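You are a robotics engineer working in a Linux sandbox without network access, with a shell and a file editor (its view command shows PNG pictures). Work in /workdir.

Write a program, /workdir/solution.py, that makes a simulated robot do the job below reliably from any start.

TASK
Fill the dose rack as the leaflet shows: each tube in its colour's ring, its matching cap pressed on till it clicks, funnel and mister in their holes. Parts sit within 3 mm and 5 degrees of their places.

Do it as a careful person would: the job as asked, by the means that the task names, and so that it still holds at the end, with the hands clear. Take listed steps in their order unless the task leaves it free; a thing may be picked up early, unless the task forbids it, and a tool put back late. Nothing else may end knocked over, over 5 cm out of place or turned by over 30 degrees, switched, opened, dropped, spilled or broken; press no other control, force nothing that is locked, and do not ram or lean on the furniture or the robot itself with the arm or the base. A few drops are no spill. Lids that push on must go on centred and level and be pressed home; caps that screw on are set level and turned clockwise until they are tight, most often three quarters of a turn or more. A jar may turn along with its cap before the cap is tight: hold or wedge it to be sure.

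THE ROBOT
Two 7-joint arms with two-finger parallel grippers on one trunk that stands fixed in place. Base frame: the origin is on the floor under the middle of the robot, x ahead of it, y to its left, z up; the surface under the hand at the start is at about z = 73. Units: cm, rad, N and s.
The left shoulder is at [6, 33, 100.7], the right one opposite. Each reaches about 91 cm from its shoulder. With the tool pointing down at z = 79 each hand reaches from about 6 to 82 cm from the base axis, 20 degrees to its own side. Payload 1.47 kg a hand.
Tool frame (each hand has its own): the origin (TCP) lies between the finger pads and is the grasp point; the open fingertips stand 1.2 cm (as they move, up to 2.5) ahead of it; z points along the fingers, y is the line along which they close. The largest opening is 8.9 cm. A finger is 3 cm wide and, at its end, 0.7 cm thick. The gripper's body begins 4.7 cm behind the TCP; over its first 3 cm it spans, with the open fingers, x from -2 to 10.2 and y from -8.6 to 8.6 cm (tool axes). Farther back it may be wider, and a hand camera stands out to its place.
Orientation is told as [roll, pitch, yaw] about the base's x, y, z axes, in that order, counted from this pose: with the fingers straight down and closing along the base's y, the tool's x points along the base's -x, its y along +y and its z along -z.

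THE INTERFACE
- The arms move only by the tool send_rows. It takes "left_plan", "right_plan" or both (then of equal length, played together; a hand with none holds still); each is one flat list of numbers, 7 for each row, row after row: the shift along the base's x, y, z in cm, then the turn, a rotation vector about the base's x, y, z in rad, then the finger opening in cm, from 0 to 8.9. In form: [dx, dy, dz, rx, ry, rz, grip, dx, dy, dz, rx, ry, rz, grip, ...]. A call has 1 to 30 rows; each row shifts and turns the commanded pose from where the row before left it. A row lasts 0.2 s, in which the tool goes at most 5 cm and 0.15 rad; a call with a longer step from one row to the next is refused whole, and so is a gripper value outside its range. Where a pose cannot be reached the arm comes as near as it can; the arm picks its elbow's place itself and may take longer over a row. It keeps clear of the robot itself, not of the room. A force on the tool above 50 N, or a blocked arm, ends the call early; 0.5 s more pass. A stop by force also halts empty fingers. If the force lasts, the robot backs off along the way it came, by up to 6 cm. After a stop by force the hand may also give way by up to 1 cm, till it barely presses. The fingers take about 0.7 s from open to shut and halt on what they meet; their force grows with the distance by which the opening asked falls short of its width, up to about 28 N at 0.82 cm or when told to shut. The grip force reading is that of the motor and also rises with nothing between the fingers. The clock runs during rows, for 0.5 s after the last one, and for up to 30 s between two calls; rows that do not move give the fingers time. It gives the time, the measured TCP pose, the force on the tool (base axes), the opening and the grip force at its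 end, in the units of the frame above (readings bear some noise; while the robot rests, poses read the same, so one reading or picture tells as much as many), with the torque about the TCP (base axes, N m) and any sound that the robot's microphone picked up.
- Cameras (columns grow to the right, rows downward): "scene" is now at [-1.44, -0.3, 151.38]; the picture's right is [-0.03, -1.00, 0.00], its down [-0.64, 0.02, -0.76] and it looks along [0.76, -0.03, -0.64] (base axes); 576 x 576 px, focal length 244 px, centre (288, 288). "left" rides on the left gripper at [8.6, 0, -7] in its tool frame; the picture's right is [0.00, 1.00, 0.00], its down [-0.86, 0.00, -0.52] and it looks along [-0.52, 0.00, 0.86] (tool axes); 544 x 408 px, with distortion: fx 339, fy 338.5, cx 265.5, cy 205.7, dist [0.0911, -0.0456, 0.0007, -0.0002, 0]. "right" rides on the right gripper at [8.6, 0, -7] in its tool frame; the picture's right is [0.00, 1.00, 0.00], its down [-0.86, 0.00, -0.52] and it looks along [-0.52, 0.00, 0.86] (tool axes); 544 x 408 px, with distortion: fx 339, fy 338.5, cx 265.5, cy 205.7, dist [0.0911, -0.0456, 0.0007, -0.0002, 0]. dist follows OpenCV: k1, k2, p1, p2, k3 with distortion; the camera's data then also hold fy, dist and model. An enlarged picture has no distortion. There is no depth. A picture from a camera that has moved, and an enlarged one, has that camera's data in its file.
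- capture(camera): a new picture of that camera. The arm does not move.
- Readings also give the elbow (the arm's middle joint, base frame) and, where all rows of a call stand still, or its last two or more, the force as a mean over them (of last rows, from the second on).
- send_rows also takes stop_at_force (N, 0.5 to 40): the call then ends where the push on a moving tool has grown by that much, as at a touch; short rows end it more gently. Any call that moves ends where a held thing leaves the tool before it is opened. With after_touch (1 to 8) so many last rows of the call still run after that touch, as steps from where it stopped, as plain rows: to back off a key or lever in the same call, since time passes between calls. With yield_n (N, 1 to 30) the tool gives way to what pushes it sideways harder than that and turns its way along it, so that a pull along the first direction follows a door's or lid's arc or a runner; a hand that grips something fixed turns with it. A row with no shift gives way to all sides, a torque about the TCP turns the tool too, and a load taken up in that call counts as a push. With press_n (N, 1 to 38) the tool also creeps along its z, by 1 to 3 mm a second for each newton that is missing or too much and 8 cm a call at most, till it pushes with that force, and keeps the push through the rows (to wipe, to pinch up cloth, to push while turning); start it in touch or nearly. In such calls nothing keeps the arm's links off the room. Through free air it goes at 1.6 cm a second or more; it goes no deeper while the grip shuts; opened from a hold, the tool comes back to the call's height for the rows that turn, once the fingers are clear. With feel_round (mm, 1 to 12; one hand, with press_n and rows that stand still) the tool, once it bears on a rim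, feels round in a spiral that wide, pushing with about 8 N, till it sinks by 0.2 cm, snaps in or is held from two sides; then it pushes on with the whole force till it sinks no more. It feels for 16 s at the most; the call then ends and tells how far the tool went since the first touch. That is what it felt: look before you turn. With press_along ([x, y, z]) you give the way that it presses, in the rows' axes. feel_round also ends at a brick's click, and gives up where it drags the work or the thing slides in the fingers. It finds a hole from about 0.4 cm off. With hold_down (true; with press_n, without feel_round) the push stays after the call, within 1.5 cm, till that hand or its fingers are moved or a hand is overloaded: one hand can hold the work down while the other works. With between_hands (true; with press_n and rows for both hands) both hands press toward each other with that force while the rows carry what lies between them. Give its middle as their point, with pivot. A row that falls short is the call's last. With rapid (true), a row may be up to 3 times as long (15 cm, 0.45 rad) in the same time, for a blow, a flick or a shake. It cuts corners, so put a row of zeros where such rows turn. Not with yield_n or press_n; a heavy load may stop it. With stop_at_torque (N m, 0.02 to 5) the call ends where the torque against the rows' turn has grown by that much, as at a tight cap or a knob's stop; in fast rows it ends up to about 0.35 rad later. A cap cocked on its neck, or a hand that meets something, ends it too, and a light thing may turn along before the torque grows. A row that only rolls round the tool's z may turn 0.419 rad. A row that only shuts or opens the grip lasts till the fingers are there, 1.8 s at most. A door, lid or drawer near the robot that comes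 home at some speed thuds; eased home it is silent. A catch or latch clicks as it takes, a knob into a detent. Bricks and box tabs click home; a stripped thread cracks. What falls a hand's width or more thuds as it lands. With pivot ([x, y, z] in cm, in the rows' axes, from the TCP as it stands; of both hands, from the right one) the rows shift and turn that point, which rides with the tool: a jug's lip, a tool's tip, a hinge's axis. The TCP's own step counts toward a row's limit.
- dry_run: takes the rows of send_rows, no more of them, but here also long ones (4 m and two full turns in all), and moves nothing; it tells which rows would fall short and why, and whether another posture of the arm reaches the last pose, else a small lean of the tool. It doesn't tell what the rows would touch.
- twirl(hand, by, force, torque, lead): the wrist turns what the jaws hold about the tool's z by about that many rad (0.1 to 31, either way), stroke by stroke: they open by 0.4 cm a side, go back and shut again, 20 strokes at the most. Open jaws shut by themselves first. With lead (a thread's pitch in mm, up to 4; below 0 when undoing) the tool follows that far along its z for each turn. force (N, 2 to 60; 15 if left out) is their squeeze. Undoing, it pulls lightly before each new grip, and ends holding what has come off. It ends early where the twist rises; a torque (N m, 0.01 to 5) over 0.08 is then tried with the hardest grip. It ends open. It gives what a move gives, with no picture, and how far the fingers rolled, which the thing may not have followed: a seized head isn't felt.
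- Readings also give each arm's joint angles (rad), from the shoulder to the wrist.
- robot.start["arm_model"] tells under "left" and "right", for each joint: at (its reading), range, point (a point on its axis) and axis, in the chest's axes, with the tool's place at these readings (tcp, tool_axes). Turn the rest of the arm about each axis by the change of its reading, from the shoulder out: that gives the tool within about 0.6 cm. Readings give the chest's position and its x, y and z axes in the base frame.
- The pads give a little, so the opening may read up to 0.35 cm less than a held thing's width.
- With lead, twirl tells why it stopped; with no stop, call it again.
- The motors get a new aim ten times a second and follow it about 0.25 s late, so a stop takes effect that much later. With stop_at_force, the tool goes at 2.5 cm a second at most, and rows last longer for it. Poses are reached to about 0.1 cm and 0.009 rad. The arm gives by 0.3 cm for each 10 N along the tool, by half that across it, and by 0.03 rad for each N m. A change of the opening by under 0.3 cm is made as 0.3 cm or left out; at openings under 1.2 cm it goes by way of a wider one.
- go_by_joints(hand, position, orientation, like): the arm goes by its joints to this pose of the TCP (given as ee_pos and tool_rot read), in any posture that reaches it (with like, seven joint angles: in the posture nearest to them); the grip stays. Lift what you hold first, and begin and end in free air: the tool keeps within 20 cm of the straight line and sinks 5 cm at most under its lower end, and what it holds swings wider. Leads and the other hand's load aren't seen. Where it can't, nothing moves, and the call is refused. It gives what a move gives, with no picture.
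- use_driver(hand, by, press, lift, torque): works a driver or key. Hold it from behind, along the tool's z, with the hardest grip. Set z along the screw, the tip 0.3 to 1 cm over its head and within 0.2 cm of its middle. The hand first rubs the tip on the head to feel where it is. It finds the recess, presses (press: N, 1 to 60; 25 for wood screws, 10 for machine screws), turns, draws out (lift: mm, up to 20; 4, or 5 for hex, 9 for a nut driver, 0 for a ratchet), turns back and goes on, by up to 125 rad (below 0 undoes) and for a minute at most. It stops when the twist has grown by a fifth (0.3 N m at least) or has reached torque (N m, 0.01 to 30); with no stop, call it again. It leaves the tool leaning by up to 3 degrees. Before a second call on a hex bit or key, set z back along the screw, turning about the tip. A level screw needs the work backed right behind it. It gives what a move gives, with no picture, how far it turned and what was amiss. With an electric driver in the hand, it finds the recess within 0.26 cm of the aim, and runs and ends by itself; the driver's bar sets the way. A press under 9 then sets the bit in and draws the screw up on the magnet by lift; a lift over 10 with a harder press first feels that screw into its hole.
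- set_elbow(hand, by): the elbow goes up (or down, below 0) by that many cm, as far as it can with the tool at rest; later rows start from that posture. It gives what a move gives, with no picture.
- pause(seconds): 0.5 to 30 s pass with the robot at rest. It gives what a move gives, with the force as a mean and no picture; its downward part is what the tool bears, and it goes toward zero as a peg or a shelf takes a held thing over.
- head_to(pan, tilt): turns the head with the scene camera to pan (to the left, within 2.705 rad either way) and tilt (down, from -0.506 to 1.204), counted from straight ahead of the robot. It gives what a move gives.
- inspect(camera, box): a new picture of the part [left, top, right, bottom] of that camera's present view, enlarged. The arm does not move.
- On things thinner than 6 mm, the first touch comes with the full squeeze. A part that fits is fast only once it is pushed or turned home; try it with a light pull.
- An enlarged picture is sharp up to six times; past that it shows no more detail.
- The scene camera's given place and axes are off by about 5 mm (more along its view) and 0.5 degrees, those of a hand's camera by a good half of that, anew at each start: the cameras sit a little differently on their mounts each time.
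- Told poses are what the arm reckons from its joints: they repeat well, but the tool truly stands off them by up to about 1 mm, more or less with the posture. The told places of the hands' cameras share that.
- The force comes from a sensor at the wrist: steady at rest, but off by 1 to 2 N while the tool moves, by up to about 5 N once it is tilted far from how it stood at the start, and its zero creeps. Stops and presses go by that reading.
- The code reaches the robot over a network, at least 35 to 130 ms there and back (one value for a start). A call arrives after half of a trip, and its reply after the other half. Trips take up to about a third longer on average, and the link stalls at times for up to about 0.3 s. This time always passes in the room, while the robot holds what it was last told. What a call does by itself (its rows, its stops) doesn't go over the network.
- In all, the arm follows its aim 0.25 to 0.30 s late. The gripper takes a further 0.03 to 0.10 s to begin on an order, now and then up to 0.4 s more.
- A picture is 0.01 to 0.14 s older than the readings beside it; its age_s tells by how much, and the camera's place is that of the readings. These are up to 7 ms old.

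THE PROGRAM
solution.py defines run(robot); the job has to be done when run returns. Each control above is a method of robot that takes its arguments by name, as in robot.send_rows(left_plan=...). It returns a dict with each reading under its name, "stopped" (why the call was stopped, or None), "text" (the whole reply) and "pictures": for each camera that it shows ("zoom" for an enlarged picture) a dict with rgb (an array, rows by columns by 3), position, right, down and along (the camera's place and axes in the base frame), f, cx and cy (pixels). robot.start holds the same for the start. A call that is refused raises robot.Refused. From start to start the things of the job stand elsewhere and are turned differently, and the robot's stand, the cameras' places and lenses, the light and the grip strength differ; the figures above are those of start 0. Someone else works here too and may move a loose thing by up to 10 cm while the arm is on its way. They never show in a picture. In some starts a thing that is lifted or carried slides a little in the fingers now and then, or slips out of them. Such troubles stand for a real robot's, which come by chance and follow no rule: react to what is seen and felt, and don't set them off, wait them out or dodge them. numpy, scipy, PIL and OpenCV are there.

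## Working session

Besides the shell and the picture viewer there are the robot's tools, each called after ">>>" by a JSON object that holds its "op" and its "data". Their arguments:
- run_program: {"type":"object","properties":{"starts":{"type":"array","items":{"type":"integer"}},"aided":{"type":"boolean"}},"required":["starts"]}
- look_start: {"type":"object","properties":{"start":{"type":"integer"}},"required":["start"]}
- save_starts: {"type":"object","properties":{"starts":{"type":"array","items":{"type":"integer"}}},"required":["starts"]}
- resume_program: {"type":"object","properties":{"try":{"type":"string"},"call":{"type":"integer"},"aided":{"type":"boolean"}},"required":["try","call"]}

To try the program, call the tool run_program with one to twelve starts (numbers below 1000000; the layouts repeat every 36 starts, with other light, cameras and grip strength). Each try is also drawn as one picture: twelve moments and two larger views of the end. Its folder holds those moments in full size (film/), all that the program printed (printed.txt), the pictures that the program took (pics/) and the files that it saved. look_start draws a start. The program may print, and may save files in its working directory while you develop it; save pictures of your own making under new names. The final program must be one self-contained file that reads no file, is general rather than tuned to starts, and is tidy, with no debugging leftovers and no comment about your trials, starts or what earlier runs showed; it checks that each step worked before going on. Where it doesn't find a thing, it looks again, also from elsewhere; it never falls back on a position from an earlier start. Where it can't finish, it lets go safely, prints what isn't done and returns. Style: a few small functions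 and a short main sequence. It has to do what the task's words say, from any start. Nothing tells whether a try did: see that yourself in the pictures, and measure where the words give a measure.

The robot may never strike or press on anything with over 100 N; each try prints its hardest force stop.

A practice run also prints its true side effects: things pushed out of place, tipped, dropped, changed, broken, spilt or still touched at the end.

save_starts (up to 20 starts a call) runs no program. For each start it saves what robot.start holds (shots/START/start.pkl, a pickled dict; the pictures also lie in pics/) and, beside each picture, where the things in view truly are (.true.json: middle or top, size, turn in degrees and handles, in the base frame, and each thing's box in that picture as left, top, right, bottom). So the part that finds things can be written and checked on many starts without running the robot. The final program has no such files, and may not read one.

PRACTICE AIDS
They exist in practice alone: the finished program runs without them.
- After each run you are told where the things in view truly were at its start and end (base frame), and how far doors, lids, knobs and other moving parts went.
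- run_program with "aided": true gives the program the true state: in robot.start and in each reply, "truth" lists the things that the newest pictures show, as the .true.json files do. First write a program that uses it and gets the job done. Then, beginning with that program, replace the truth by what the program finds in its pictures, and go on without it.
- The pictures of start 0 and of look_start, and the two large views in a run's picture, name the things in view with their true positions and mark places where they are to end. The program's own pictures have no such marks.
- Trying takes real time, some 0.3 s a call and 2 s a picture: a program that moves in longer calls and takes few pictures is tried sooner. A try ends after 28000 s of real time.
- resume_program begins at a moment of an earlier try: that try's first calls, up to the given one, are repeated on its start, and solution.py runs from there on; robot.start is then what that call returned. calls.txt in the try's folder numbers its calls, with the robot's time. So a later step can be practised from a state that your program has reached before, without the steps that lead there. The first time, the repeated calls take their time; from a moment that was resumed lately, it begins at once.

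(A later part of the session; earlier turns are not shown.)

```bash
cd /workdir && wc -l src/* && cat src/00_head* src/10_geometry* src/20_shapes*
```

```text
   62 src/00_head.py
   74 src/10_geometry.py
  168 src/20_shapes.py
  223 src/30_vision.py
   57 src/35_parts.py
  181 src/40_arms.py
   75 src/45_cameras.py
  222 src/50_bench.py
  251 src/60_plan.py
   89 src/70_cell.py
  211 src/80_trips.py
 1613 total
"""Fills the dose rack in the leaflet's order: tubes, caps, mister and funnel.

Things are found by fitting their outlines to pictures. Each trip of a hand is planned from a
fresh survey. A part that no grip can take straight to its place is set down and gripped anew.
Lengths are in cm, angles in rad, forces in N; poses are 4 x 4 matrices in the base frame.
"""
import re
from contextlib import suppress
from copy import copy
from dataclasses import dataclass, field, replace

import cv2
import numpy as np
from scipy.optimize import least_squares
from scipy.spatial import cKDTree
from scipy.spatial.transform import Rotation

UP = np.array([0., 0, 1])
TABLE, MAT_THICKNESS = 73., 1.
OVER_LOOSE, OVER_ALL = 83.5, 87.

FINGERS_DOWN = np.diag([-1., 1, -1])
SHOULDER = np.array([6, 33, 100.7])
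PARK, PARK_JOINTS = np.array([32., 54, 102]), np.array([-.67, -.5, 0, 2.35, 0, 1.28])
WIDE, MOST_LEAN = 8.9, .98
GRASP_PLAY, RELEASE_PLAY, STROKE = 1.3, .8, 3.
MOST_TRIPS = 10

# Each search: where the hands look, ahead of the mat's middle and to their side, and the matches it accepts.
SEARCHES = [([(3, 24)], (.66, .58)), ([(-25, 18), (-3, 50), (12, 28), (0, 4)], (.5, .33))]
HAND_CAMERA = np.array([8.6, 0, -7])
HAND_SIGHT = np.array([-.518, 0, .855])
MOUNT_SPREAD = {"scene": [.5, .5, 1, .009, .009, .009], "left": [.3, .3, .3, .005, .005, .005],
                "right": [.3, .3, .3, .005, .005, .005], "rack": [9, 9, 9, 1, 1, 1]}
ARM_WOBBLE = .05

BACK_ROW = ("white", "orange", "purple", "green")
FRONT_ROW = ("pink", "blue", "yellow", "red")
STAGES = [[f"{colour} {kind}" for colour in row]
          for row in (BACK_ROW, FRONT_ROW) for kind in ("tube", "cap")] + [["mister"], ["funnel"]]

# The rack's frame lies in the middle of its top face, with x toward the back row.
RACK_HEIGHT, HOLE_DEPTH = 3.5, 2.2
RINGS = {colour: (x, -5.5 + 5.7 * i)
         for x, row in ((3, BACK_ROW), (-3, FRONT_ROW)) for i, colour in enumerate(row)}
PLAIN_HOLES = {"mister": (-3.2, -11.6, 1.19), "funnel": (2.8, -11.6, 1.44)}

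# Hue, its tolerance, least and most saturation, least and most brightness (the table has 1).
PAINTS = {
    "red": (3, 7, .5, 1, .5, 9), "orange": (23, 4, .56, 1, .85, 9),
    "yellow": (46, 5, .56, 1, .6, 9), "green": (116, 20, .33, 1, .35, 9),
    "blue": (224, 12, .35, 1, .4, 9), "purple": (278, 16, .33, 1, .35, 9),
    "pink": (346, 10, .26, .52, .65, 9), "white": (0, 180, 0, .2, .95, 9),
    "amber": (22, 5, .4, 1, .35, 1.3), "black": (0, 180, 0, .45, 0, .6),
    "beans": (0, 180, 0, 1, 0, .55), "plug": (0, 180, 0, 1, 0, .55), "glass": (0, 180, 0, 1, 0, 9),
    "metal": (0, 180, 0, .3, .3, 9),
    "mirror": (0, 180, 0, .5, .3, 9), "walnut": (19, 5, .42, .75, .4, 1.1),
    "mat": (33, 4, .33, .55, .6, 9), "paper": (0, 180, 0, .2, 1.25, 9),
}
HAND_SHADE, GLOW = .4, (1.11, 1, .86)


# ---------------------------------------------------------------- geometry

def unit(v):
    return v / np.maximum(np.linalg.norm(v, axis=-1, keepdims=True), 1e-9)


def turn(rotvec):
    rotvec = np.array(rotvec, float)
    return Rotation.from_rotvec(rotvec.reshape(-1, 3)).as_matrix().reshape(rotvec.shape + (3,))


def wrap(angle):
    return (angle + np.pi) % (2 * np.pi) - np.pi


def frame(position=(0, 0, 0), rotation=np.eye(3)):
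    """One pose or an array of poses."""
    position = np.asarray(position)
    pose = np.zeros(np.broadcast_shapes(position.shape[:-1], rotation.shape[:-2]) + (4, 4))
    pose[..., :3, :3], pose[..., :3, 3], pose[..., 3, 3] = rotation, position, 1
    return pose


def spins(count):
    """Evenly spaced turns about z."""
    return frame(rotation=turn(np.outer(np.arange(count) * 2 * np.pi / count, UP)))


def rotate(pose, vectors):
    return np.asarray(vectors) @ np.swapaxes(pose[..., :3, :3], -1, -2)


def apply(pose, points):
    return rotate(pose, points) + (pose[..., None, :3, 3] if pose.ndim > 2 else pose[:3, 3])


def shifted(pose, by):
    return frame(pose[..., :3, 3] + by, pose[..., :3, :3])


def nudged(pose, twist, pivot):
    """The pose shifted by twist[:3] and turned about the pivot by twist[3:]."""
    motion = frame(pivot + twist[..., :3], turn(twist[..., 3:]))
    return motion @ shifted(pose, -pivot)


def angle_between(a, b):
    return np.arccos(np.clip(np.sum(a * b, axis=-1), -1, 1))


def swing(a, b):
    """The rotation vector of the smallest turn from direction a to b."""
    return unit(np.cross(a, b)) * angle_between(a, b)[..., None]


def grid(*ticks):
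    return np.stack(np.meshgrid(*ticks, indexing="ij"), -1).reshape(-1, len(ticks)).astype(float)


def steps(low, high, step):
    return np.linspace(low, high, int(np.ceil(abs(high - low) / step - 1e-9)) + 1)


def box_points(xs, ys, zs, step):
    """Points on the faces of a box."""
    points = grid(*(steps(*span, step) for span in (xs, ys, zs)))
    return points[((points == points.min(0)) | (points == points.max(0))).any(1)]


def circle(radius, z, count):
    a = (np.arange(count) + .5) * 2 * np.pi / count
    return np.column_stack([radius * np.cos(a), radius * np.sin(a), np.full(count, float(z))])


# ---------------------------------------------------------------- shapes
# A shape offers its edges and its painted skin as seen from an eye. Edges run anticlockwise
# round their paint. Both come as points with weights and paints, for many poses at once.

class Lathe:
    """A solid of revolution about z. Profile rows: radius, height, paint up to the next row.

    A clear rim may stand above the profile. Beans and plugs show no edges.
    """

    def __init__(self, *profile, rim=0):
        self.r, self.z = np.array([row[:2] for row in profile], float).T
        paints = [row[2] for row in profile[:-1]]
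        self.normals = unit(np.column_stack([np.diff(self.z), -np.diff(self.r)]))
        self.middle = UP * max(self.z.max(), rim) / 2
        self.hull = np.vstack([circle(*self.at(band, share), int(self.at(band, share)[0] * 12) + 1)
                               for band in range(len(paints))
                               for share in np.linspace(0, 1, int(self.length(band) * 2) + 2)])
        self.hull[self.hull[:, 2] > self.z.max() - .01, 2] = 2 * self.middle[2]
        edges, skin = [], []
        for band, paint in enumerate(paints):
            if paint is not None:
                skin += self.skin_rows(band, paint)
            if paint not in (None, "beans", "plug"):
                edges += self.edge_rows(band, paints)
        self.edge_table, self.skin_table = np.array(edges), np.array(skin)

    def at(self, band, share):
        return [v[band] + share * (v[band + 1] - v[band]) for v in (self.r, self.z)]

    def length(self, band):
        return np.hypot(np.diff(self.r)[band], np.diff(self.z)[band])

    def contains(self, points):
        """Whether points lie well inside."""
        outer = np.argmax(self.z) + 1
        x, y, z = np.moveaxis(points, -1, 0)
        radius = np.interp(z, self.z[:outer], self.r[:outer], 0, 0)
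        return (np.hypot(x, y) < radius - .4) & (abs(z - self.middle[2]) < self.middle[2] - .4)

    def skin_rows(self, band, paint):
        """Rows of band, radius, height, azimuth, how squarely it has to be seen, and paint."""
        count = int(self.length(band) * self.at(band, .5)[0] * 16) + 1
        least = {"beans": .45, "glass": .92}.get(paint, .2)
        return [[band, *self.at(band, (i + .5) / count), i * 2.4, least, *PAINTS[paint]] for i in range(count)]

    def edge_rows(self, band, paints):
        """Rows of band, radius, height, azimuth (none on a flank), sense, twin band and paint."""
        rows, paint = [], paints[band]
        for end, sense in ((0, 1), (1, -1)):
            radius, height = self.at(band, end)
            twin = band - sense
            twin = twin if 0 <= twin < len(paints) and paints[twin] == paint != "metal" else -1
            count = int(radius * 20)
            rows += [[band, radius, height, (i + .5) * 2 * np.pi / count, sense, twin] for i in range(count)]
            count = int(self.length(band) * 3) if self.normals[band, 0] > 0 else 0
            rows += [[band, *self.at(band, (i + .5) / count), np.nan, sense, -1] for i in range(count)]
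        return [[*row, *PAINTS[paint]] for row in rows]

    def facing(self, poses, eye):
        """The poses spun so that the eye is on their x side, and its x and z there."""
        x, y, z = np.einsum("nji,nj->in", poses[:, :3, :3], eye - poses[:, :3, 3])
        spun = poses @ frame(rotation=turn(np.outer(np.arctan2(y, x), UP)))
        return spun, np.hypot(x, y)[:, None], z[:, None]

    def exposed(self, points, band, x, z):
        """Whether no other part of the solid lies between these points and the eye."""
        px, py, pz = np.moveaxis(points, -1, 0)

        def gap(t):
            return np.hypot(px + t * (x - px), py * (1 - t))

        top = np.argmax(self.z)
        t = (py ** 2 - px * (x - px)) / ((x - px) ** 2 + py ** 2 + 1e-9)
        free = (t < 0) | (gap(t) > np.interp(pz + t * (z - pz), self.z[:top + 1], self.r[:top + 1], 0, 0) - .03)
        for radius, height in zip(self.r[1:top + 1], self.z[1:top + 1]):
            t = (height - pz) / (z - pz + 1e-9)
            free &= (t < 1e-4) | (t > 1) | (gap(t) > radius - .03)
        through_mouth = (t > -1e-4) & (gap(t) < self.r[top + 1] + .01)
        return np.where(band > top, through_mouth, free)

    def edges(self, poses, eye, stride=1):
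        table = self.edge_table[::stride]
        band, twin = table[:, [0, 5]].T.astype(int)
        radius, height, azimuth, sense = table[:, 1:5].T
        poses, x, z = self.facing(poses, eye)
        radial, axial = self.normals.T
        gain, need = radial * x, radial * self.r[:-1] - axial * (z - self.z[:-1])
        flank, horizon = np.isnan(azimuth), (need / (gain + 1e-9))[:, band]
        azimuth = np.where(flank, sense * np.arccos(np.clip(horizon, -1, 1)), azimuth)
        cos, sin = np.cos(azimuth), np.sin(azimuth)
        faces, twin_faces = (gain[:, i] * cos > need[:, i] for i in (band, twin))
        points = np.stack([radius * cos, radius * sin, height + 0 * cos], -1)
        shown = np.where(flank, abs(horizon) < 1, faces & ~(twin_faces & (twin >= 0)))
        radial, axial = self.normals[band].T
        along = np.where(flank[:, None], np.stack([-axial * cos, -axial * sin, radial + 0 * cos], -1),
                         np.stack([-sin, cos, 0 * cos], -1)) * sense[:, None]
        return apply(poses, points), rotate(poses, along), shown & self.exposed(points, band, x, z), table[:, 6:]

    def skin(self, poses, eye, stride=1):
        table = self.skin_table[::stride]
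        band, (radius, height, azimuth, least) = table[:, 0].astype(int), table[:, 1:5].T
        radial, axial = self.normals[band].T
        poses, x, z = self.facing(poses, eye)
        local = np.column_stack([radius * np.cos(azimuth), radius * np.sin(azimuth), height])
        normals = rotate(poses, np.column_stack([radial * np.cos(azimuth), radial * np.sin(azimuth), axial]))
        points = apply(poses, local)
        weights = np.maximum(np.sum(normals * unit(eye - points), -1) - least, 0) / (1 - least)
        return points, weights * self.exposed(local, band, x, z), table[:, 5:]


class Board:
    """A slab below the plane z = 0, with a painted face that may have rings and holes."""

    def __init__(self, size, paint, rings=(), holes=()):
        x, y, thickness = size[0] / 2, size[1] / 2, size[2]
        self.half, self.middle = np.array([x, y]), np.zeros(3)
        self.hull = box_points((-x, x), (-y, y), (-thickness, 0), .6)
        corners = np.array([[x, -y, 0], [x, y, 0], [-x, y, 0], [-x, -y, 0], [x, -y, 0]])
        edges = [[*point, *unit(b - a), *PAINTS[paint]] for a, b in zip(corners, corners[1:])
                 for point in np.linspace(a, b, 26)[1:-1]]
        face = grid(np.linspace(-x, x, 11)[1:-1], np.linspace(-y, y, 11)[1:-1], [0])
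        skin = []
        for *centre, radius in holes:
            edges += self.round_edge(centre, radius, -1, paint)
            face = face[np.linalg.norm(face[:, :2] - centre, axis=1) > radius + .7]
        for colour, centre in rings:
            edges += self.round_edge(centre, 1.89, -1, colour) + self.round_edge(centre, 2.33, 1, colour)
            skin += [[*point, *PAINTS[colour]] for point in circle(2.1, 0, 11) + [*centre, 0]]
            face = face[np.linalg.norm(face[:, :2] - centre, axis=1) > 2.6]
        self.edge_table = np.array(edges)
        self.skin_table = np.array(skin + [[*point, *PAINTS[paint]] for point in face])

    @staticmethod
    def round_edge(centre, radius, sense, paint):
        return [[*(radius * way + [*centre, 0]), *(sense * np.cross(UP, way)), *PAINTS[paint]]
                for way in circle(1, 0, 23)]

    def edges(self, poses, eye, stride=1):
        table = self.edge_table[::stride]
        shown = np.ones((len(poses), len(table)), bool)
        return apply(poses, table[:, :3]), rotate(poses, table[:, 3:6]), shown, table[:, 6:]

    def skin(self, poses, eye, stride=1):
        table = self.skin_table[::stride]
        return apply(poses, table[:, :3]), np.ones((len(poses), len(table))), table[:, 3:]


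def tube_shape(colour):
    return Lathe((0, 0, None), (1.8, 0, None), (1.8, .8, "beans"), (1.8, 4.3, colour),
                 (1.8, 8.1, "glass"), (0, 8.1), rim=8.4)


def cap_shape(colour):
    return Lathe((0, 0, "plug"), (1.57, 0, None), (1.57, .72, colour), (1.94, .72, colour),
                 (1.94, 1.92, colour), (1.82, 2.03, colour), (.44, 2.03, "black"), (0, 2.03))


FUNNEL = Lathe((0, 0, None), (1.1, 0, "metal"), (1.35, 0, "mirror"), (1.35, 2.55, "mirror"), (2.8, 4.6, "metal"),
               (2.8, 5.67, "metal"), (2.56, 5.67, None), (2.56, 4.6, "metal"), (1.1, 2.55, None), (0, 2.55))
MISTER = Lathe((0, 0, "amber"), (1.08, 0, "amber"), (1.08, 5, "amber"), (.8, 5.15, "black"),
               (.8, 6.35, "black"), (.59, 6.35, "black"), (.59, 7.52, "black"), (0, 7.52))
RACK = Board((12.4, 30, RACK_HEIGHT), "walnut", RINGS.items(), PLAIN_HOLES.values())
MAT = Board((32.4, 84, MAT_THICKNESS), "mat")
MAT_STUDS = np.vstack([circle(r, 1.3, 24) + [.5, y, 0] for r in (1, 2) for y in (-37.5, 37.5)])
LEAFLET = Board((29.7, 42, .6), "paper")
```

```bash
cd /workdir && cat src/30_vision* src/35_parts*
```

```text
# ---------------------------------------------------------------- vision

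def ramp(value, low, high, soft):
    return np.clip(np.minimum(value - low, high - value) / soft + 1, 0, 1)


def likeness(rgb, paint, shade=1):
    """How well colours match paints, from 0 to 1. Shade may dim, pale or warm them."""
    hue, slack, least_sat, most_sat, least, most = np.moveaxis(np.asarray(paint, np.float32), -1, 0)
    best = 0
    for light in [1, np.float32(GLOW)][:1 + (shade < .5)]:
        hsv = cv2.cvtColor((rgb / light).reshape(1, -1, 3), cv2.COLOR_RGB2HSV).reshape(rgb.shape)
        best = np.maximum(best, ramp((hsv[..., 0] - hue + 180) % 360 - 180, -slack, slack, 7)
                          * ramp(hsv[..., 1], least_sat * min(shade + .25, 1), most_sat, .12)
                          * ramp(hsv[..., 2], least * shade, most, .25 * shade))
    return best


class View:
    """An undistorted picture with its camera's pose and colours corrected."""

    def __init__(self, camera, picture, mount, grey):
        self.camera, self.fingers, self.shade = camera, [], 1
        axes = np.column_stack([picture[key] for key in ("right", "down", "along")])
        self.told = frame(picture["position"], Rotation.from_matrix(axes).as_matrix())
        self.pose = self.told @ mount
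        self.f, self.centre = picture["f"], np.array([picture["cx"], picture["cy"]]) - .5
        self.rgb = cv2.GaussianBlur((picture["rgb"] / grey).astype(np.float32), (0, 0), .6)
        self.size = np.array(self.rgb.shape[1::-1])
        self.depths = np.full(self.size[::-1] // 4 + 1, np.inf, np.float32)

    @property
    def eye(self):
        return self.pose[:3, 3]

    def project(self, points):
        local = (points - self.eye) @ self.pose[:3, :3]
        depth = np.maximum(local[..., 2], .1)
        return local[..., :2] * (self.f / depth)[..., None] + self.centre, depth

    def on_level(self, pixels, z):
        rays = rotate(self.pose, np.column_stack([(pixels - self.centre) / self.f, np.ones(len(pixels))]))
        return self.eye + rays * ((z - self.eye[2]) / np.minimum(rays[:, 2], -1e-3))[:, None]

    def sample(self, pixels, image=None):
        image = self.rgb if image is None else image
        count = pixels.size // 2
        where = np.resize(pixels.astype(np.float32), (count // 512 + 1, 512, 2))
        values = cv2.remap(image, where, None, cv2.INTER_LINEAR, borderMode=cv2.BORDER_REPLICATE)
        return values.reshape(where.size // 2, -1)[:count].reshape(pixels.shape[:-1] + image.shape[2:])

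    def inside(self, pixels):
        return ((pixels > 3) & (pixels < self.size - 4)).all(-1)

    def screen(self, clouds):
        """Notes the point clouds of things that may hide what is sought."""
        self.depths[:] = np.inf
        for cloud in clouds:
            pixels, depth = self.project(cloud)
            keep = self.inside(pixels) & (depth > 2)
            if keep.any():
                layer = np.full_like(self.depths, np.inf)
                np.minimum.at(layer, tuple((pixels[keep] // 4).astype(int).T[::-1]), depth[keep])
                width = int(.07 * self.f / np.median(depth[keep]) + .9) * 2 + 1
                self.depths = np.minimum(self.depths, cv2.erode(layer, np.ones((width, width))))

    def sees(self, pixels, depth):
        u, v = np.moveaxis(np.clip(pixels, 0, self.size - 1).astype(int) // 4, -1, 0)
        return self.inside(pixels) & (depth < self.depths[v, u] + .9)

    def busy(self, width):
        """The strongest colour step within so many pixels of each pixel, from 0 to 1."""
        size = (int(width) * 2 + 1,) * 2
        rise = np.hypot(*(np.linalg.norm(cv2.Sobel(self.rgb, -1, d, 1 - d), axis=2) for d in (0, 1)))
        return cv2.blur(cv2.dilate(rise / (rise + .4), np.ones(size)), size)

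    def stands_out(self, pixels, scale):
        """Whether pixels lie on or by something unlike its surroundings; scale is pixels per cm."""
        small = cv2.convertScaleAbs(cv2.resize(self.rgb, None, fx=.25, fy=.25, interpolation=cv2.INTER_AREA), alpha=100)
        odd = cv2.absdiff(small, cv2.medianBlur(small, int(1.5 * scale) * 2 + 1)).max(2)
        return self.sample(pixels / 4, cv2.dilate(odd, np.ones((int(.3 * scale) * 2 + 1,) * 2))) > 22


@dataclass
class Matches:
    """Where the edges of a shape were met in a picture, for each of several poses."""
    points: np.ndarray
    normals: np.ndarray
    offsets: np.ndarray
    quality: np.ndarray
    shown: np.ndarray
    seen: np.ndarray
    slack: np.ndarray

    @property
    def merit(self):
        return self.quality / (1 + (self.offsets / self.slack) ** 4)


def match_edges(view, shape, poses, reach):
    """Seeks across each edge, about `reach` cm either way, for a step that leaves its paint."""
    points, along, shown, paint = shape.edges(poses, view.eye)
    pixels, depth = view.project(points)
    tangents = unit(view.project(points + .01 * along)[0] - pixels)
    normals = tangents[..., ::-1] * [-1, 1]
    slack = np.maximum(reach * view.f / depth, 1.5)
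    pitch = np.maximum(slack / 8, .8)
    taps = np.arange(-11, 12) * pitch[..., None]
    lines = pixels[..., None, :] + taps[..., None] * normals[..., None, :]
    aside = 1.5 * (pitch[..., None] * tangents)[..., None, :]
    ahead, behind = view.sample(lines + aside), view.sample(lines - aside)
    rgb = (ahead + behind + view.sample(lines)) / 3
    rise = np.linalg.norm(rgb[..., 2:, :] - rgb[..., :-2, :], axis=-1)
    before, here, after = rise[..., 1:-3], rise[..., 2:-2], rise[..., 3:-1]
    askew = np.linalg.norm(ahead - behind, axis=-1)[..., 3:-3]
    painted = likeness(rgb, paint[:, None], view.shade)
    quality = (here ** 2 / (here ** 2 + askew ** 2 + (.05 * view.shade) ** 2) * (here >= np.maximum(before, after))
               * np.maximum(painted[..., 1:-5], painted[..., :-6])
               * (1 - .4 * painted[..., 6:] * (paint[:, 1:2] < 90)))
    offsets = taps[..., 3:-3] + pitch[..., None] * np.clip(
        (after - before) / np.maximum(4 * here - 2 * before - 2 * after, 1e-6), -.5, .5)
    best = np.argmax(quality / (1 + (offsets / slack[..., None]) ** 2), -1)[..., None]
    offsets, quality = (np.take_along_axis(v, best, -1)[..., 0] for v in (offsets, quality))
    seen = shown & view.sees(pixels, depth)
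    return Matches(points, normals, offsets, quality * seen, shown, seen, slack)


def slopes_of(view, found, pivots):
    """How the matched edges move across themselves, in pixels, with a twist about the pivots."""
    pixels = view.project(found.points)[0]
    slopes = np.stack([np.sum((view.project(found.points + d)[0] - pixels) * found.normals, -1)
                       for d in np.eye(3) * .01], -1) / .01
    return np.concatenate([slopes, np.cross(found.points - pivots, slopes)], -1)


def fit(views, shape, poses, spread, axes=np.eye(3), reaches=(.9, .5, .3, .15, .08)):
    """Draws poses onto the edges in pictures. Spread: the likely shift and turn along the axes."""
    basis = np.kron(np.eye(2), axes) * spread
    moved = np.zeros((len(poses), 6, 1))
    for reach in reaches:
        pivots = apply(poses, [shape.middle])
        found = [match_edges(view, shape, poses, reach) for view in views]
        slopes = np.hstack([slopes_of(view, f, pivots) for view, f in zip(views, found)]) @ basis
        offsets, quality, slack = (np.hstack(v)[..., None]
                                   for v in zip(*((f.offsets, f.quality, f.slack) for f in found)))
        misses = offsets
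        for scale in (1, .5, .33):
            pull = np.swapaxes(slopes * quality / ((scale * slack) ** 2 + misses ** 2), 1, 2)
            step = np.linalg.solve(pull @ slopes + np.eye(6), pull @ offsets - moved)
            misses = offsets - slopes @ step
        moved += step
        poses = nudged(poses, step[..., 0] @ basis.T, pivots[:, 0])
    return poses


def mean_seen(*samples):
    """The mean of what pictures show, from (values, seen, shown) for each; a mostly hidden thing earns less."""
    earned, seen, shown = np.moveaxis([[np.sum(values * seen, -1), seen.sum(-1), shown.sum(-1)]
                                       for values, seen, shown in samples], 1, 0)
    return earned.sum(0) / np.maximum(np.maximum(seen.sum(0), .35 * shown.max(0)), 1e-6)


def skin_samples(view, shape, poses, stride=1):
    points, weights, paint = shape.skin(poses, view.eye, stride)
    pixels, depth = view.project(points)
    return likeness(view.sample(pixels), paint, view.shade), weights * view.sees(pixels, depth), weights


def edge_samples(view, shape, poses):
    """Edge points that crowd on one spot of the picture share their weight."""
    found = match_edges(view, shape, poses, .08)
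    crowds = [cKDTree(pixels[shown]).query_ball_point(pixels, .2 * view.f / depth, return_length=True)
              for pixels, depth, shown in zip(*view.project(found.points), found.shown)]
    weights = 1 / np.maximum(crowds, 1)
    return found.merit, found.seen * weights, found.shown * weights


def score(views, shape, poses):
    """How well poses explain pictures (0 to 1), and the most of a thing that any of them has in sight."""
    edges = [edge_samples(view, shape, poses) for view in views]
    skins = [skin_samples(view, shape, poses) for view in views]
    sights = [[seen.sum(-1) / np.maximum(shown.sum(-1), 3) for _, seen, shown in some] for some in (edges, skins)]
    return mean_seen(*edges) * mean_seen(*skins), np.min(sights, 0).max(0)


def agreement(view, shape, poses):
    """The share of the edges in sight that lie where they should; a half if none is in sight."""
    found = match_edges(view, shape, poses, .08)
    return (found.merit.sum(-1) + 2) / (found.seen.sum(-1) + 4)


def outline_score(view, shape, poses, busy):
    points, _, shown, _ = shape.edges(poses, view.eye, 5)
    pixels, depth = view.project(points)
    return mean_seen((view.sample(pixels, busy), shown & view.sees(pixels, depth), shown))


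def chunks(poses):
    return np.array_split(poses, len(poses) // 1000 + 1)


def promising(view, shape, poses, keep):
    """A few distinct poses out of many, by a rough comparison with a picture."""
    if len(poses) <= keep:
        return poses
    skin = np.concatenate([mean_seen(skin_samples(view, shape, some, 3)) for some in chunks(poses)])
    order = np.argsort(-skin)[:max(min(np.sum(skin > .7 * skin.max()), 20000), 500)]
    poses = poses[order]
    busy = view.busy(.15 * view.f / np.median(view.project(poses[:, :3, 3])[1]))
    rough = skin[order] * np.concatenate([outline_score(view, shape, some, busy) for some in chunks(poses)]) ** 2
    places, chosen = apply(poses, shape.hull[[0, -1]]), []
    for _ in range(keep):
        chosen.append(np.argmax(rough))
        rough *= np.minimum(np.linalg.norm(places - places[chosen[-1]], axis=-1).max(1) / 2, 1) ** .2
    return poses[chosen]


def best_fit(views, shape, poses, spread, axes=np.eye(3)):
    poses = fit(views, shape, poses, spread, axes)
    scores = score(views, shape, poses)[0]
    return poses[np.argmax(scores)], scores.max()


# ---------------------------------------------------------------- parts

@dataclass(eq=False)
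class Part:
    name: str
    shape: Lathe
    paint: str
    mark: float             # the height of the middle of that paint
    band: tuple             # the radius where it is gripped, and the heights between which
    tilts: tuple            # of its axis, at rest
    slot: np.ndarray        # its place in the rack's frame
    sunk: float             # how far it goes into that place
    pose: np.ndarray = None
    placed: bool = False
    trips: int = 0
    searches: int = 0
    failures: list = field(default_factory=list)

    @property
    def is_cap(self):
        return self.name.endswith("cap")

    @property
    def cloud(self):
        return apply(self.pose, self.shape.hull)

    @property
    def centre(self):
        return apply(self.pose, self.shape.middle)

    @property
    def unrest(self):
        """How far its true pose may be from a resting one: caps often lean on the mat's edge."""
        return [1, 1, .3, .3, .3, .3] if self.is_cap else [1, 1, .2, .06, .06, .3]

    def rests(self, tilt, headings):
        """Poses in which it rests on the plane z = 0 with its middle over the origin."""
        poses = spins(headings if 0 < tilt < 3 else 1) @ frame(rotation=turn([0, tilt, 0]))
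        feet = -apply(poses, [self.shape.middle])[:, 0]
        feet[:, 2] = -apply(poses, self.shape.hull)[..., 2].min(1)
        return shifted(poses, feet)


def all_parts():
    lying, over = np.pi / 2, np.pi
    parts = []
    for colour, (x, y) in RINGS.items():
        parts += [Part(f"{colour} tube", tube_shape(colour), colour, 6.2, (1.8, 0, 8.4), (0, lying),
                       frame([x, y, -HOLE_DEPTH]), HOLE_DEPTH),
                  Part(f"{colour} cap", cap_shape(colour), colour, 1.5, (1.94, .72, 2), (0, lying, over),
                       frame([x, y, 7.7 - HOLE_DEPTH]), .7)]
    slots = {name: frame([x, y, -HOLE_DEPTH]) for name, (x, y, _) in PLAIN_HOLES.items()}
    parts += [Part("mister", MISTER, "amber", 2.4, (1.08, 0, 5), (0, lying), slots["mister"], HOLE_DEPTH),
              Part("funnel", FUNNEL, "metal", 4.6, (2.8, 4.6, 5.67), (0, 1.265, over), slots["funnel"], HOLE_DEPTH)]
    return {part.name: part for part in parts}
```

```bash
cd /workdir && cat src/40_arms* src/45_cameras* src/50_bench*
```

```text
# ---------------------------------------------------------------- arms

def tool_frame(position, lean, yaw):
    """The tool turned by yaw from the fingers-down pose, then leant by a rotation vector."""
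    return frame(position, turn(lean) @ turn(np.multiply.outer(yaw, UP)) @ FINGERS_DOWN)


def lean_and_yaw(pose):
    lean = swing(-UP, pose[:3, 2])
    y = turn(-lean) @ pose[:3, 1]
    return lean, np.arctan2(-y[0], y[1])


def fingertip(opening):
    """How far the fingertips stand ahead of the TCP."""
    return np.interp(opening, [2.2, 3.6, 4.6, 5.5, 7, 8.9], [2.5, 2.44, 2.35, 2.2, 1.9, 1.25])


def finger_points(opening, tip, step):
    inner = opening / 2
    finger = np.vstack([box_points((-1.55, 1.55), (inner, inner + .7), (tip - 4.2, tip), step),
                        box_points((-.85, .85), (inner + .7, inner + 1.4), (tip - 4.2, tip - .85), step),
                        box_points((-2, 2), (inner, inner + 1.8), (tip - 6, tip - 4.2), step),
                        box_points((-1, 1), (inner + 1.8, inner + 3.4), (tip - 7.5, tip - 5.6), step),
                        box_points((-1, 1), (inner + 3.4, inner + 5), (tip - 9, tip - 7.2), step)])
    return np.vstack([finger, finger * [1, -1, 1]])


def gripper_points(opening, tip):
    return np.vstack([finger_points(opening, tip, 1.7),
                      box_points((-2.2, 2.2), (-5.2, 5.2), (-4.7, -4.7), 2.3),
                      box_points((-3.9, 3.9), (-5.2, 5.2), (-16, -7.7), 2.9),
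                      box_points((-5.7, -3.9), (-1.7, 1.7), (-11.7, -7.9), 1.9),
                      box_points((7.5, 11.2), (-1.4, 1.4), (-10, -6.5), 1.9),
                      [[5.5, 0, -10.5]], circle(4.6, -20, 10), circle(4.6, -25, 10)])


def raised(tools, points, level):
    """Tool poses drawn up, where need be, till none of the tool's points is below a level."""
    short = np.maximum(level - apply(tools, points)[..., 2].min(-1), 0)
    return shifted(tools, np.multiply.outer(short, UP))


class Arm:
    """One arm, moved in straight lines with the wrist kept off its end stop."""

    def __init__(self, robot, readings, side):
        self.robot, self.readings, self.side = robot, readings, side
        self.sign = 1 if side == "left" else -1
        self.shoulder = SHOULDER * [1, self.sign, 1]
        self.grip = min(self.opening, WIDE)
        self.load, self.sounds = np.empty((0, 3)), ""

    @property
    def pose(self):
        angles = self.readings[self.side + "_tool_rot"]
        rotation = Rotation.from_euler("xyz", angles).as_matrix() @ FINGERS_DOWN
        return frame(self.readings[self.side + "_ee_pos"], rotation)

    @property
    def opening(self):
        return self.readings[self.side + "_opening"]

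    @property
    def force(self):
        return np.array(self.readings[self.side + "_ft_force"])

    @property
    def points(self):
        """The gripper and its load, in the tool's frame."""
        width = max(self.opening, self.grip)
        return np.vstack([gripper_points(width, fingertip(min(width, self.grip or width))), self.load])

    def is_at(self, pose, tolerance):
        return np.linalg.norm((pose - self.pose)[:3, 3]) < tolerance

    def posture(self, poses):
        """With the elbow up: the wrist's place, the forearm's way, the wrist's bend and its roll."""
        x, y, z, tcp = np.moveaxis(poses[..., :3, :], -1, 0)
        hub = tcp - 24.7 * z
        forearm = (hub - self.shoulder) * [1, 1, 0]
        for _ in range(3):
            outward = unit(np.cross(np.cross(z, forearm), z))
            wrist = hub - 7.6 * outward
            away = wrist - self.shoulder
            span = np.linalg.norm(away, axis=-1, keepdims=True)
            dip = np.arccos(np.clip((span ** 2 + 35.1 ** 2 - 29.8 ** 2) / (70.2 * span), -1, 1)) + .22
            forearm = unit(away) * np.cos(dip) + unit(np.cross(away, np.cross(away, UP))) * np.sin(dip)
        roll = np.arctan2(np.sum(outward * y, -1), np.sum(outward * x, -1))
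        return wrist, forearm, angle_between(forearm, z) * np.sign(np.sum(outward * unit(away), -1)), roll

    def strain(self, poses):
        """How awkward poses are for this arm; infinite where they are out of its range."""
        wrist, _, bend, roll = self.posture(poses)
        span = np.linalg.norm(wrist - self.shoulder, axis=-1)
        lean = angle_between(poses[..., :3, 2], -UP)
        shares = np.array([(span - 59) / 5.5, (42 - span) / 12, (.7 - bend) / .45, (bend - 1.7) / .7,
                           (abs(roll) - 1.9) / .8, lean / MOST_LEAN, (30 - wrist[..., 0]) / 14])
        return np.where(shares.max(0) > 1, np.inf, np.sum(np.maximum(shares, 0) ** 2, 0))

    def bearing(self, pose):
        away = pose[:3, 3] - self.shoulder
        return np.arctan2(away[1], away[0])

    def wound_yaw(self, pose, roll):
        """The yaw of a pose, counted on from the middle of the wrist's range."""
        rough = self.bearing(pose) + np.pi + roll
        return rough + wrap(lean_and_yaw(pose)[1] - rough)

    def path(self, goals, speed=4, start=None):
        """A pose for each row on the way through the goals, each leg eased in and out."""
        joint = self.sign * self.readings[self.side + "_joint angles"][6]
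        corners = [(self.pose, joint)] if start is None else [(start, self.posture(start)[3])]
        for goal in goals:
            last, roll = corners[-1]
            same_way = np.allclose(goal[:3, :3], last[:3, :3], atol=.15)
            corners.append((goal, roll if same_way else self.posture(goal)[3]))
        corners = np.array([[*pose[:3, 3], *lean_and_yaw(pose)[0], self.wound_yaw(pose, roll)]
                            for pose, roll in corners])
        rows = [corners[:1]]
        for a, b in zip(corners, corners[1:]):
            angle = np.linalg.norm((b - a)[3:6]) * 1.15 + abs(b[6] - a[6])
            count = int(max(np.linalg.norm((b - a)[:3]) / speed, angle / .145) + .999)
            strides = np.r_[.5, np.ones(count - 1), .5, 0] if count > 1 else np.ones(count)
            rows.append(a + np.outer(np.cumsum(strides) / strides.sum(), b - a))
        rows = np.vstack(rows)
        return tool_frame(rows[:, :3], rows[:, 3:6], rows[:, 6])

    def rows(self, path):
        turns = Rotation.from_matrix(path[1:, :3, :3] @ np.swapaxes(path[:-1, :3, :3], 1, 2)).as_rotvec()
        return np.column_stack([np.diff(path[:, :3, 3], axis=0), turns, np.full(len(turns), self.grip)])

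    def can_follow(self, goals):
        path = self.path(goals)
        rows = self.rows(path[np.linspace(0, len(path) - 1, min(len(path), 31)).round().astype(int)])
        try:
            reply = self.robot.dry_run(**{self.side + "_plan": rows.ravel().tolist()})
        except self.robot.Refused:
            return False
        return "fall short" not in reply["text"]

    def send(self, rows, **options):
        reply = self.robot.send_rows(**{self.side + "_plan": np.ravel(rows).tolist()}, **options)
        self.readings.update(reply)
        self.sounds += " ".join(line for line in reply["text"].splitlines() if line.startswith("heard"))
        return reply

    def follow(self, path, **options):
        """Goes along the poses, passing by any that lie just out of reach; False if it had to stop."""
        while len(path) > 1:
            reply = self.send(self.rows(path[:31]), **options)
            short = re.search(r"out of reach.*?row (\d+)", reply["text"])
            path = path[min(int(short[1]) if short else 30, len(path) - 1):]
            if reply["stopped"] or short and not self.is_at(path[0], 4):
                return False
            if short:
                path = np.concatenate([self.path(path[1:2])[:-1], path[1:]])
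        return True

    def move(self, *goals, speed=4, **options):
        return self.follow(self.path(goals, speed), **options)

        self.grip = opening
        self.send([0, 0, 0, 0, 0, 0, opening])

    def unwind(self):
        """At the parking place: brings the elbow back up if it has wandered round the shoulder."""
        *joints, roll = self.readings[self.side + "_joint angles"]
        if abs(joints - PARK_JOINTS).max() > .6:
            with suppress(self.robot.Refused):
                self.readings.update(self.robot.go_by_joints(
                    hand=self.side, position=self.readings[self.side + "_ee_pos"],
                    orientation=self.readings[self.side + "_tool_rot"], like=[*PARK_JOINTS.tolist(), roll]))

    def park_pose(self):
        place = frame(PARK * [1, self.sign, 1])
        roll = np.clip(self.sign * self.readings[self.side + "_joint angles"][6], -1.5, 1.5)
        return tool_frame(place[:3, 3], np.zeros(3), self.bearing(place) + np.pi + roll)


# ---------------------------------------------------------------- cameras

class Cameras:
    """Takes pictures, and learns how each camera truly sits and how it sees colours."""

    def __init__(self, robot):
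        self.robot = robot
        self.mounts = {name: np.eye(4) for name in ("scene", "left", "right")}
        self.greys = {}

    def zoom(self, name, box):
        return self.robot.inspect(camera=name, box=[int(v) for v in box])["pictures"]["zoom"]

    def picture(self, name):
        first = self.robot.start["pictures"][name]
        height, width = first["rgb"].shape[:2]
        if name != "scene":
            return self.zoom(name, [0, 0, width, height])
        side = min(int(.6 * first["f"]), width // 3)
        left, top = (width - 3 * side) // 2, (height - side) // 2
        tiles = [self.zoom(name, [left + i * side, top, left + (i + 1) * side, top + side]) for i in range(3)]
        return {**tiles[0], "rgb": np.hstack([tile["rgb"] for tile in tiles])}

    def look(self, name, reference=None):
        """A new view. A camera's first one sets its colours: by the table, or by another view."""
        picture = self.picture(name)
        if name not in self.greys:
            raw = View(name, picture, np.eye(4), 1.)
            pixels = grid(*(np.arange(10, size * .6 if reference else size, 10) for size in raw.size))
            spots = raw.on_level(pixels, TABLE)
            if reference:
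                theirs = reference.project(spots)[0]
                ratios = (raw.sample(pixels) / (reference.sample(theirs) + 1e-3))[reference.inside(theirs)]
            else:
                ratios = raw.sample(pixels)[(spots[:, 0] < 43) & (abs(spots[:, 1]) < 35)]
            self.greys[name] = np.median(ratios, 0)
        return View(name, picture, self.mounts[name], self.greys[name])

    def calibrate(self, views, racks):
        """Sets the mounts so that all views agree on the rack, and it stands on the ground.

        Gives the rack's pose and the worst misfit in pixels.
        """
        names = list(self.mounts)
        marks = []
        for view, rack in zip(views, racks):
            found = match_edges(view, RACK, rack[None], .1)
            good = (found.quality[0] > .6) & (RACK.edge_table[:, 6] != PAINTS["walnut"][0])
            normals = found.normals[0, good]
            pixels = view.project(found.points[0, good])[0] + normals * found.offsets[0, good, None]
            marks.append((RACK.edge_table[good, :3], normals, pixels))

        def misses(x, wobble):
            twists = x[:24].reshape(4, 6) * [MOUNT_SPREAD[name] for name in names + ["rack"]]
            for name, twist in zip(names, twists):
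                self.mounts[name] = frame(twist[:3], turn(twist[3:]))
            rack = nudged(racks[-1], twists[3], racks[-1][:3, 3])
            result = []
            for view, (points, normals, pixels), shift in zip(views, marks, x[24:].reshape(-1, 3) * wobble):
                view.pose = view.told @ self.mounts[view.camera]
                result.append(np.sum((view.project(apply(rack, points) + shift)[0] - pixels) * normals, 1))
            return rack, result

        def costs(x, weight):
            rack, result = misses(x, ARM_WOBBLE)
            foot = apply(rack, RACK.hull)[:, 2].min() - TABLE
            return np.concatenate([*result, x, [weight * min(foot, foot - MAT_THICKNESS, key=abs)]])

        x = np.zeros(24 + 3 * len(views))
        for weight_of_ground in (0, 15):
            x = least_squares(costs, x, loss="soft_l1", args=[weight_of_ground]).x
        rack, result = misses(x, 0)
        return rack, max(np.median(abs(r)) if len(r) > 30 else np.inf for r in result)


# ---------------------------------------------------------------- the bench

def painted_pixels(view, paint, pitch):
    pixels = grid(*(np.arange(4, size - 4, pitch) for size in view.size))
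    return pixels[likeness(view.sample(pixels), PAINTS[paint]) > .6]


def on_table(points):
    return (points[:, 0] > 15) & (points[:, 0] < 98) & (abs(points[:, 1]) < 72)


def margin_within(board, pose, points):
    return np.min(board.half - abs(apply(np.linalg.inv(pose), points)[..., :2]), -1)


def distance(shape, a, b):
    """The most by which a point of a shape's axis differs between two poses."""
    ends = [[0, 0, 0], 2 * shape.middle]
    return np.linalg.norm(apply(a, ends) - apply(b, ends), axis=-1).max(-1)


def find_board(view, shape, paint, z, yaws, spread):
    """Seeks a board round the middle of its paint, which other things of that colour may draw aside."""
    points = view.on_level(painted_pixels(view, paint, 6), z)
    points = points[on_table(points)]
    if not len(points):
        return None, 0
    spots = np.median(points, 0) + grid(*(steps(-r, r, 1) for r in 6 + shape.half / 3), [0])
    poses = frame(spots[:, None], turn(np.outer(yaws, UP))).reshape(-1, 4, 4)
    return best_fit([view], shape, promising(view, shape, poses, 20), spread)


class Bench:
    """What is known of the things on the table."""

    def __init__(self):
        self.parts = all_parts()
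        self.rack = self.mat = self.leaflet = None

    def known(self):
        return [part for part in self.parts.values() if part.pose is not None]

    def left_over(self, stages):
        return [self.parts[name] for stage in stages for name in stage if not self.parts[name].placed]

    def clouds(self, *without):
        fixed = [apply(pose, shape.hull) for pose, shape in ((self.rack, RACK), (self.leaflet, LEAFLET))
                 if pose is not None and shape not in without]
        return fixed + [part.cloud for part in self.known() if part not in without]

    def level(self, points):
        ground = TABLE + MAT_THICKNESS * (margin_within(MAT, self.mat, points) > 0)
        return np.where(margin_within(RACK, self.rack, points) > 0, self.rack[2, 3], ground)

    def open_ground(self, points):
        """Whether points lie over the table and not in or behind the leaflet."""
        _, across, ahead = apply(np.linalg.inv(self.leaflet), points).T
        return on_table(points) & ((abs(across) > LEAFLET.half[1]) | (ahead > 2))

    def set_rack(self, pose):
        self.rack = pose
        for part in self.parts.values():
            if part.placed:
                part.pose = self.seat(part)

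    def clear_of_leaflet(self, points):
        along, across, ahead = np.moveaxis(apply(np.linalg.inv(self.leaflet), points), -1, 0)
        return ((abs(across) > LEAFLET.half[1] + 3) | (along > LEAFLET.half[0] + 3) | (ahead > 2)).all()

    def sidestep(self, points):
        """A shift that draws a thing out from under the leaflet's edge, if it lies there."""
        _, across, ahead = apply(np.linalg.inv(self.leaflet), points).T
        caught = ((abs(across) < LEAFLET.half[1] + 1) & (ahead < 0)).any()
        return caught * (UP + np.sign(across.mean()) * self.leaflet[:3, 1])

    def pending(self, stage):
        """The parts of one of the leaflet's stages that can be worked on now."""
        return [part for part in self.left_over([stage]) if part.pose is not None and part.trips < MOST_TRIPS
                and (self.tube_of(part) is None or self.tube_of(part).placed)]

    def tube_of(self, part):
        return self.parts[part.name.replace("cap", "tube")] if part.is_cap else None

    def seat(self, part):
        return self.rack @ part.slot

    def forget(self, parts):
        for part in parts:
            part.pose, part.placed, part.searches, part.failures = None, False, 0, []

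    def rack_in(self, view, doubt):
        """The rack's pose by one picture, within about so many cm of where it was, and how well it agrees."""
        view.screen(self.clouds(RACK) + view.fingers)
        ticks = steps(-doubt, doubt, 1) if doubt >= 1 else [0]
        poses = fit([view], RACK, shifted(self.rack, grid(ticks, ticks, [0])),
                    doubt * np.array([1, 1, .5, .02, .02, .05]))
        shares = agreement(view, RACK, poses)
        return poses[np.argmax(shares)], shares.max()

    def find_rack(self, view):
        view.screen([])
        pose, match = find_board(view, RACK, "walnut", TABLE + MAT_THICKNESS + RACK_HEIGHT,
                                 np.arange(72) * np.pi / 36, [2, 2, .3, .03, .03, .2])
        if match > .1:
            self.set_rack(pose)
        return match > .1 and self.track_rack(view, 1)

    def track_rack(self, view, doubt):
        pose, share = self.rack_in(view, doubt)
        if share > .55 and np.linalg.norm(apply(pose, RACK.hull) - apply(self.rack, RACK.hull), axis=1).max() > .4:
            self.set_rack(pose)
        return share > .55

    def find_mat(self, view):
        view.screen([])
        self.mat, match = find_board(view, MAT, "mat", TABLE + MAT_THICKNESS, steps(-.12, .12, .03),
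                                     [2, 2, .01, 1e-4, 1e-4, .05])
        return match > .2

    def find_leaflet(self, view):
        """Finds the leaflet, which leans back behind the mat, in a picture rid of its print and shading."""
        view.screen(self.clouds(LEAFLET))
        plain = copy(view)
        plain.rgb = np.minimum(cv2.morphologyEx(view.rgb, cv2.MORPH_CLOSE, np.ones((5, 5))), 1.4)
        leaning = self.mat @ frame([27, 0, 12.2], turn([0, -np.pi / 3, 0]))
        poses = shifted(leaning, grid(steps(-4, 5, .5), steps(-20, 20, .5), [0]))
        self.leaflet = best_fit([plain], LEAFLET, promising(plain, LEAFLET, poses, 30), [2, 2, .01, .001, .001, .1])[0]

    def guesses(self, view, part):
        """Likely poses of a part anywhere in a picture, however it may rest."""
        scale = view.f / (view.eye[2] - TABLE) * .7
        pixels = painted_pixels(view, part.paint, .6 * scale)
        if part.paint in ("white", "metal"):
            pixels = pixels[view.stands_out(pixels, scale)]
        if part.paint == "metal":
            pixels = pixels[self.open_ground(view.on_level(pixels, TABLE)) & view.sees(pixels, 999)]
        for tilt in part.tilts:
            rests = part.rests(tilt, 16)
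            marks = apply(rests, [part.mark * UP])
            spots = view.on_level(pixels, marks[0, 0, 2] + self.rack[2, 3])
            for _ in range(2):
                spots = view.on_level(pixels, marks[0, 0, 2] + np.maximum(self.level(spots), self.mat[2, 3]))
            spots = view.on_level(pixels, marks[0, 0, 2] + self.level(spots))
            spots = spots[self.open_ground(spots) & view.sees(*view.project(spots))]
            on_rack = margin_within(RACK, self.rack, spots) > -1.5
            for some, keep in ((spots[~on_rack], 6), (spots[on_rack], 3)):
                yield promising(view, part.shape, shifted(rests[:, None], some - marks).reshape(-1, 4, 4), keep)

    def settled(self, part, pose):
        """The nearest pose in which a part rests flat on the ground."""
        axis, centre = pose[:3, 2], apply(pose, part.shape.middle)
        tilt = min(part.tilts, key=lambda tilt: abs(tilt - angle_between(axis, UP)))
        spot = frame([*centre[:2], self.level(centre)], turn(np.arctan2(axis[1], axis[0]) * UP))
        return spot @ part.rests(tilt, 1)[0]

    def clashes(self, part, poses):
        """Whether the part would be inside another one, or in the table, at these poses."""
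        clouds = apply(poses, part.shape.hull[::3])
        inside = sum(other.shape.contains(apply(np.linalg.inv(other.pose), clouds))
                     for other in self.known() if other is not part) + np.zeros(clouds.shape[:2])
        return (inside.mean(1) > .03) | (clouds[..., 2].min(1) < TABLE - .4)

    def refit(self, views, part, poses):
        """The best fit near these poses: flat on the ground, unless the pictures say otherwise."""
        poses = fit(views, part.shape, poses, part.unrest)
        matches = score(views, part.shape, poses)[0] * ~self.clashes(part, poses)
        loose, loose_match = poses[np.argmax(matches)], matches.max()
        flat, match = best_fit(views, part.shape, self.settled(part, loose)[None], [.7, .7, .03, .003, .003, .1])
        cloud = apply(flat, part.shape.hull)
        possible = np.mean(self.level(cloud) > cloud[:, 2] + .3) < .02 and not self.clashes(part, flat[None])[0]
        return (flat, match) if possible and match > .87 * loose_match else (loose, loose_match)

    def find_part(self, views, part):
        """The pose that best explains the pictures, on the table or fallen into its own place.

        The ring of its own colour counts as a blind spot, since it may pass for the part.
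        """
        rings = [apply(self.rack, circle(2.1, 0, 40) + [*centre, 0])
                 for colour, centre in RINGS.items() if colour == part.paint]
        for view in views:
            view.screen(self.clouds(part) + view.fingers + [(ring + view.eye) / 2 for ring in rings])
        poses = np.vstack([poses for view in views for poses in self.guesses(view, part)])
        loose = self.refit(views, part, poses) if len(poses) else (None, 0)
        seated = best_fit(views, part.shape, self.seat(part)[None], [.05, .05, .05, .005, .005, .005])
        return seated if seated[1] > .9 * loose[1] else loose

    def find_parts(self, views, parts, thresholds):
        """Finds the plainest first, so that it is known what hides the rest."""
        for least in thresholds:
            for part in parts:
                if part.pose is None:
                    pose, match = self.find_part(views, part)
                    if match > least:
                        part.pose = pose
                        part.placed = not part.is_cap and distance(part.shape, pose, self.seat(part)) < .3
        for part in parts:
            part.searches += part.pose is None

    def confirm(self, view, part):
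        """Measures a part by a close view; False if it or something near it is not where it was."""
        view.screen(self.clouds(part) + view.fingers)
        poses = shifted(part.pose, grid([-.7, 0, .7], [-.7, 0, .7], [0]))
        pose, match = self.refit([view], part, poses)
        if match > .2:
            part.pose = pose
        gone = self.gone(view) if match > .2 else [part]
        self.forget(gone)
        return not gone

    def gone(self, view):
        """The parts that a picture should show where they were, and does not."""
        result = []
        for part in self.known():
            if not (part.placed and part.is_cap) and view.inside(view.project(part.centre)[0]):
                view.screen(self.clouds(part) + view.fingers)
                pose = fit([view], part.shape, part.pose[None], np.multiply(part.unrest, .4), reaches=(.5, .2, .1))
                match, sight = score([view], part.shape, pose)
                if sight[0] > .6 and (match[0] < .08 or distance(part.shape, pose[0], part.pose) > 1.2):
                    result.append(part)
        return result
```

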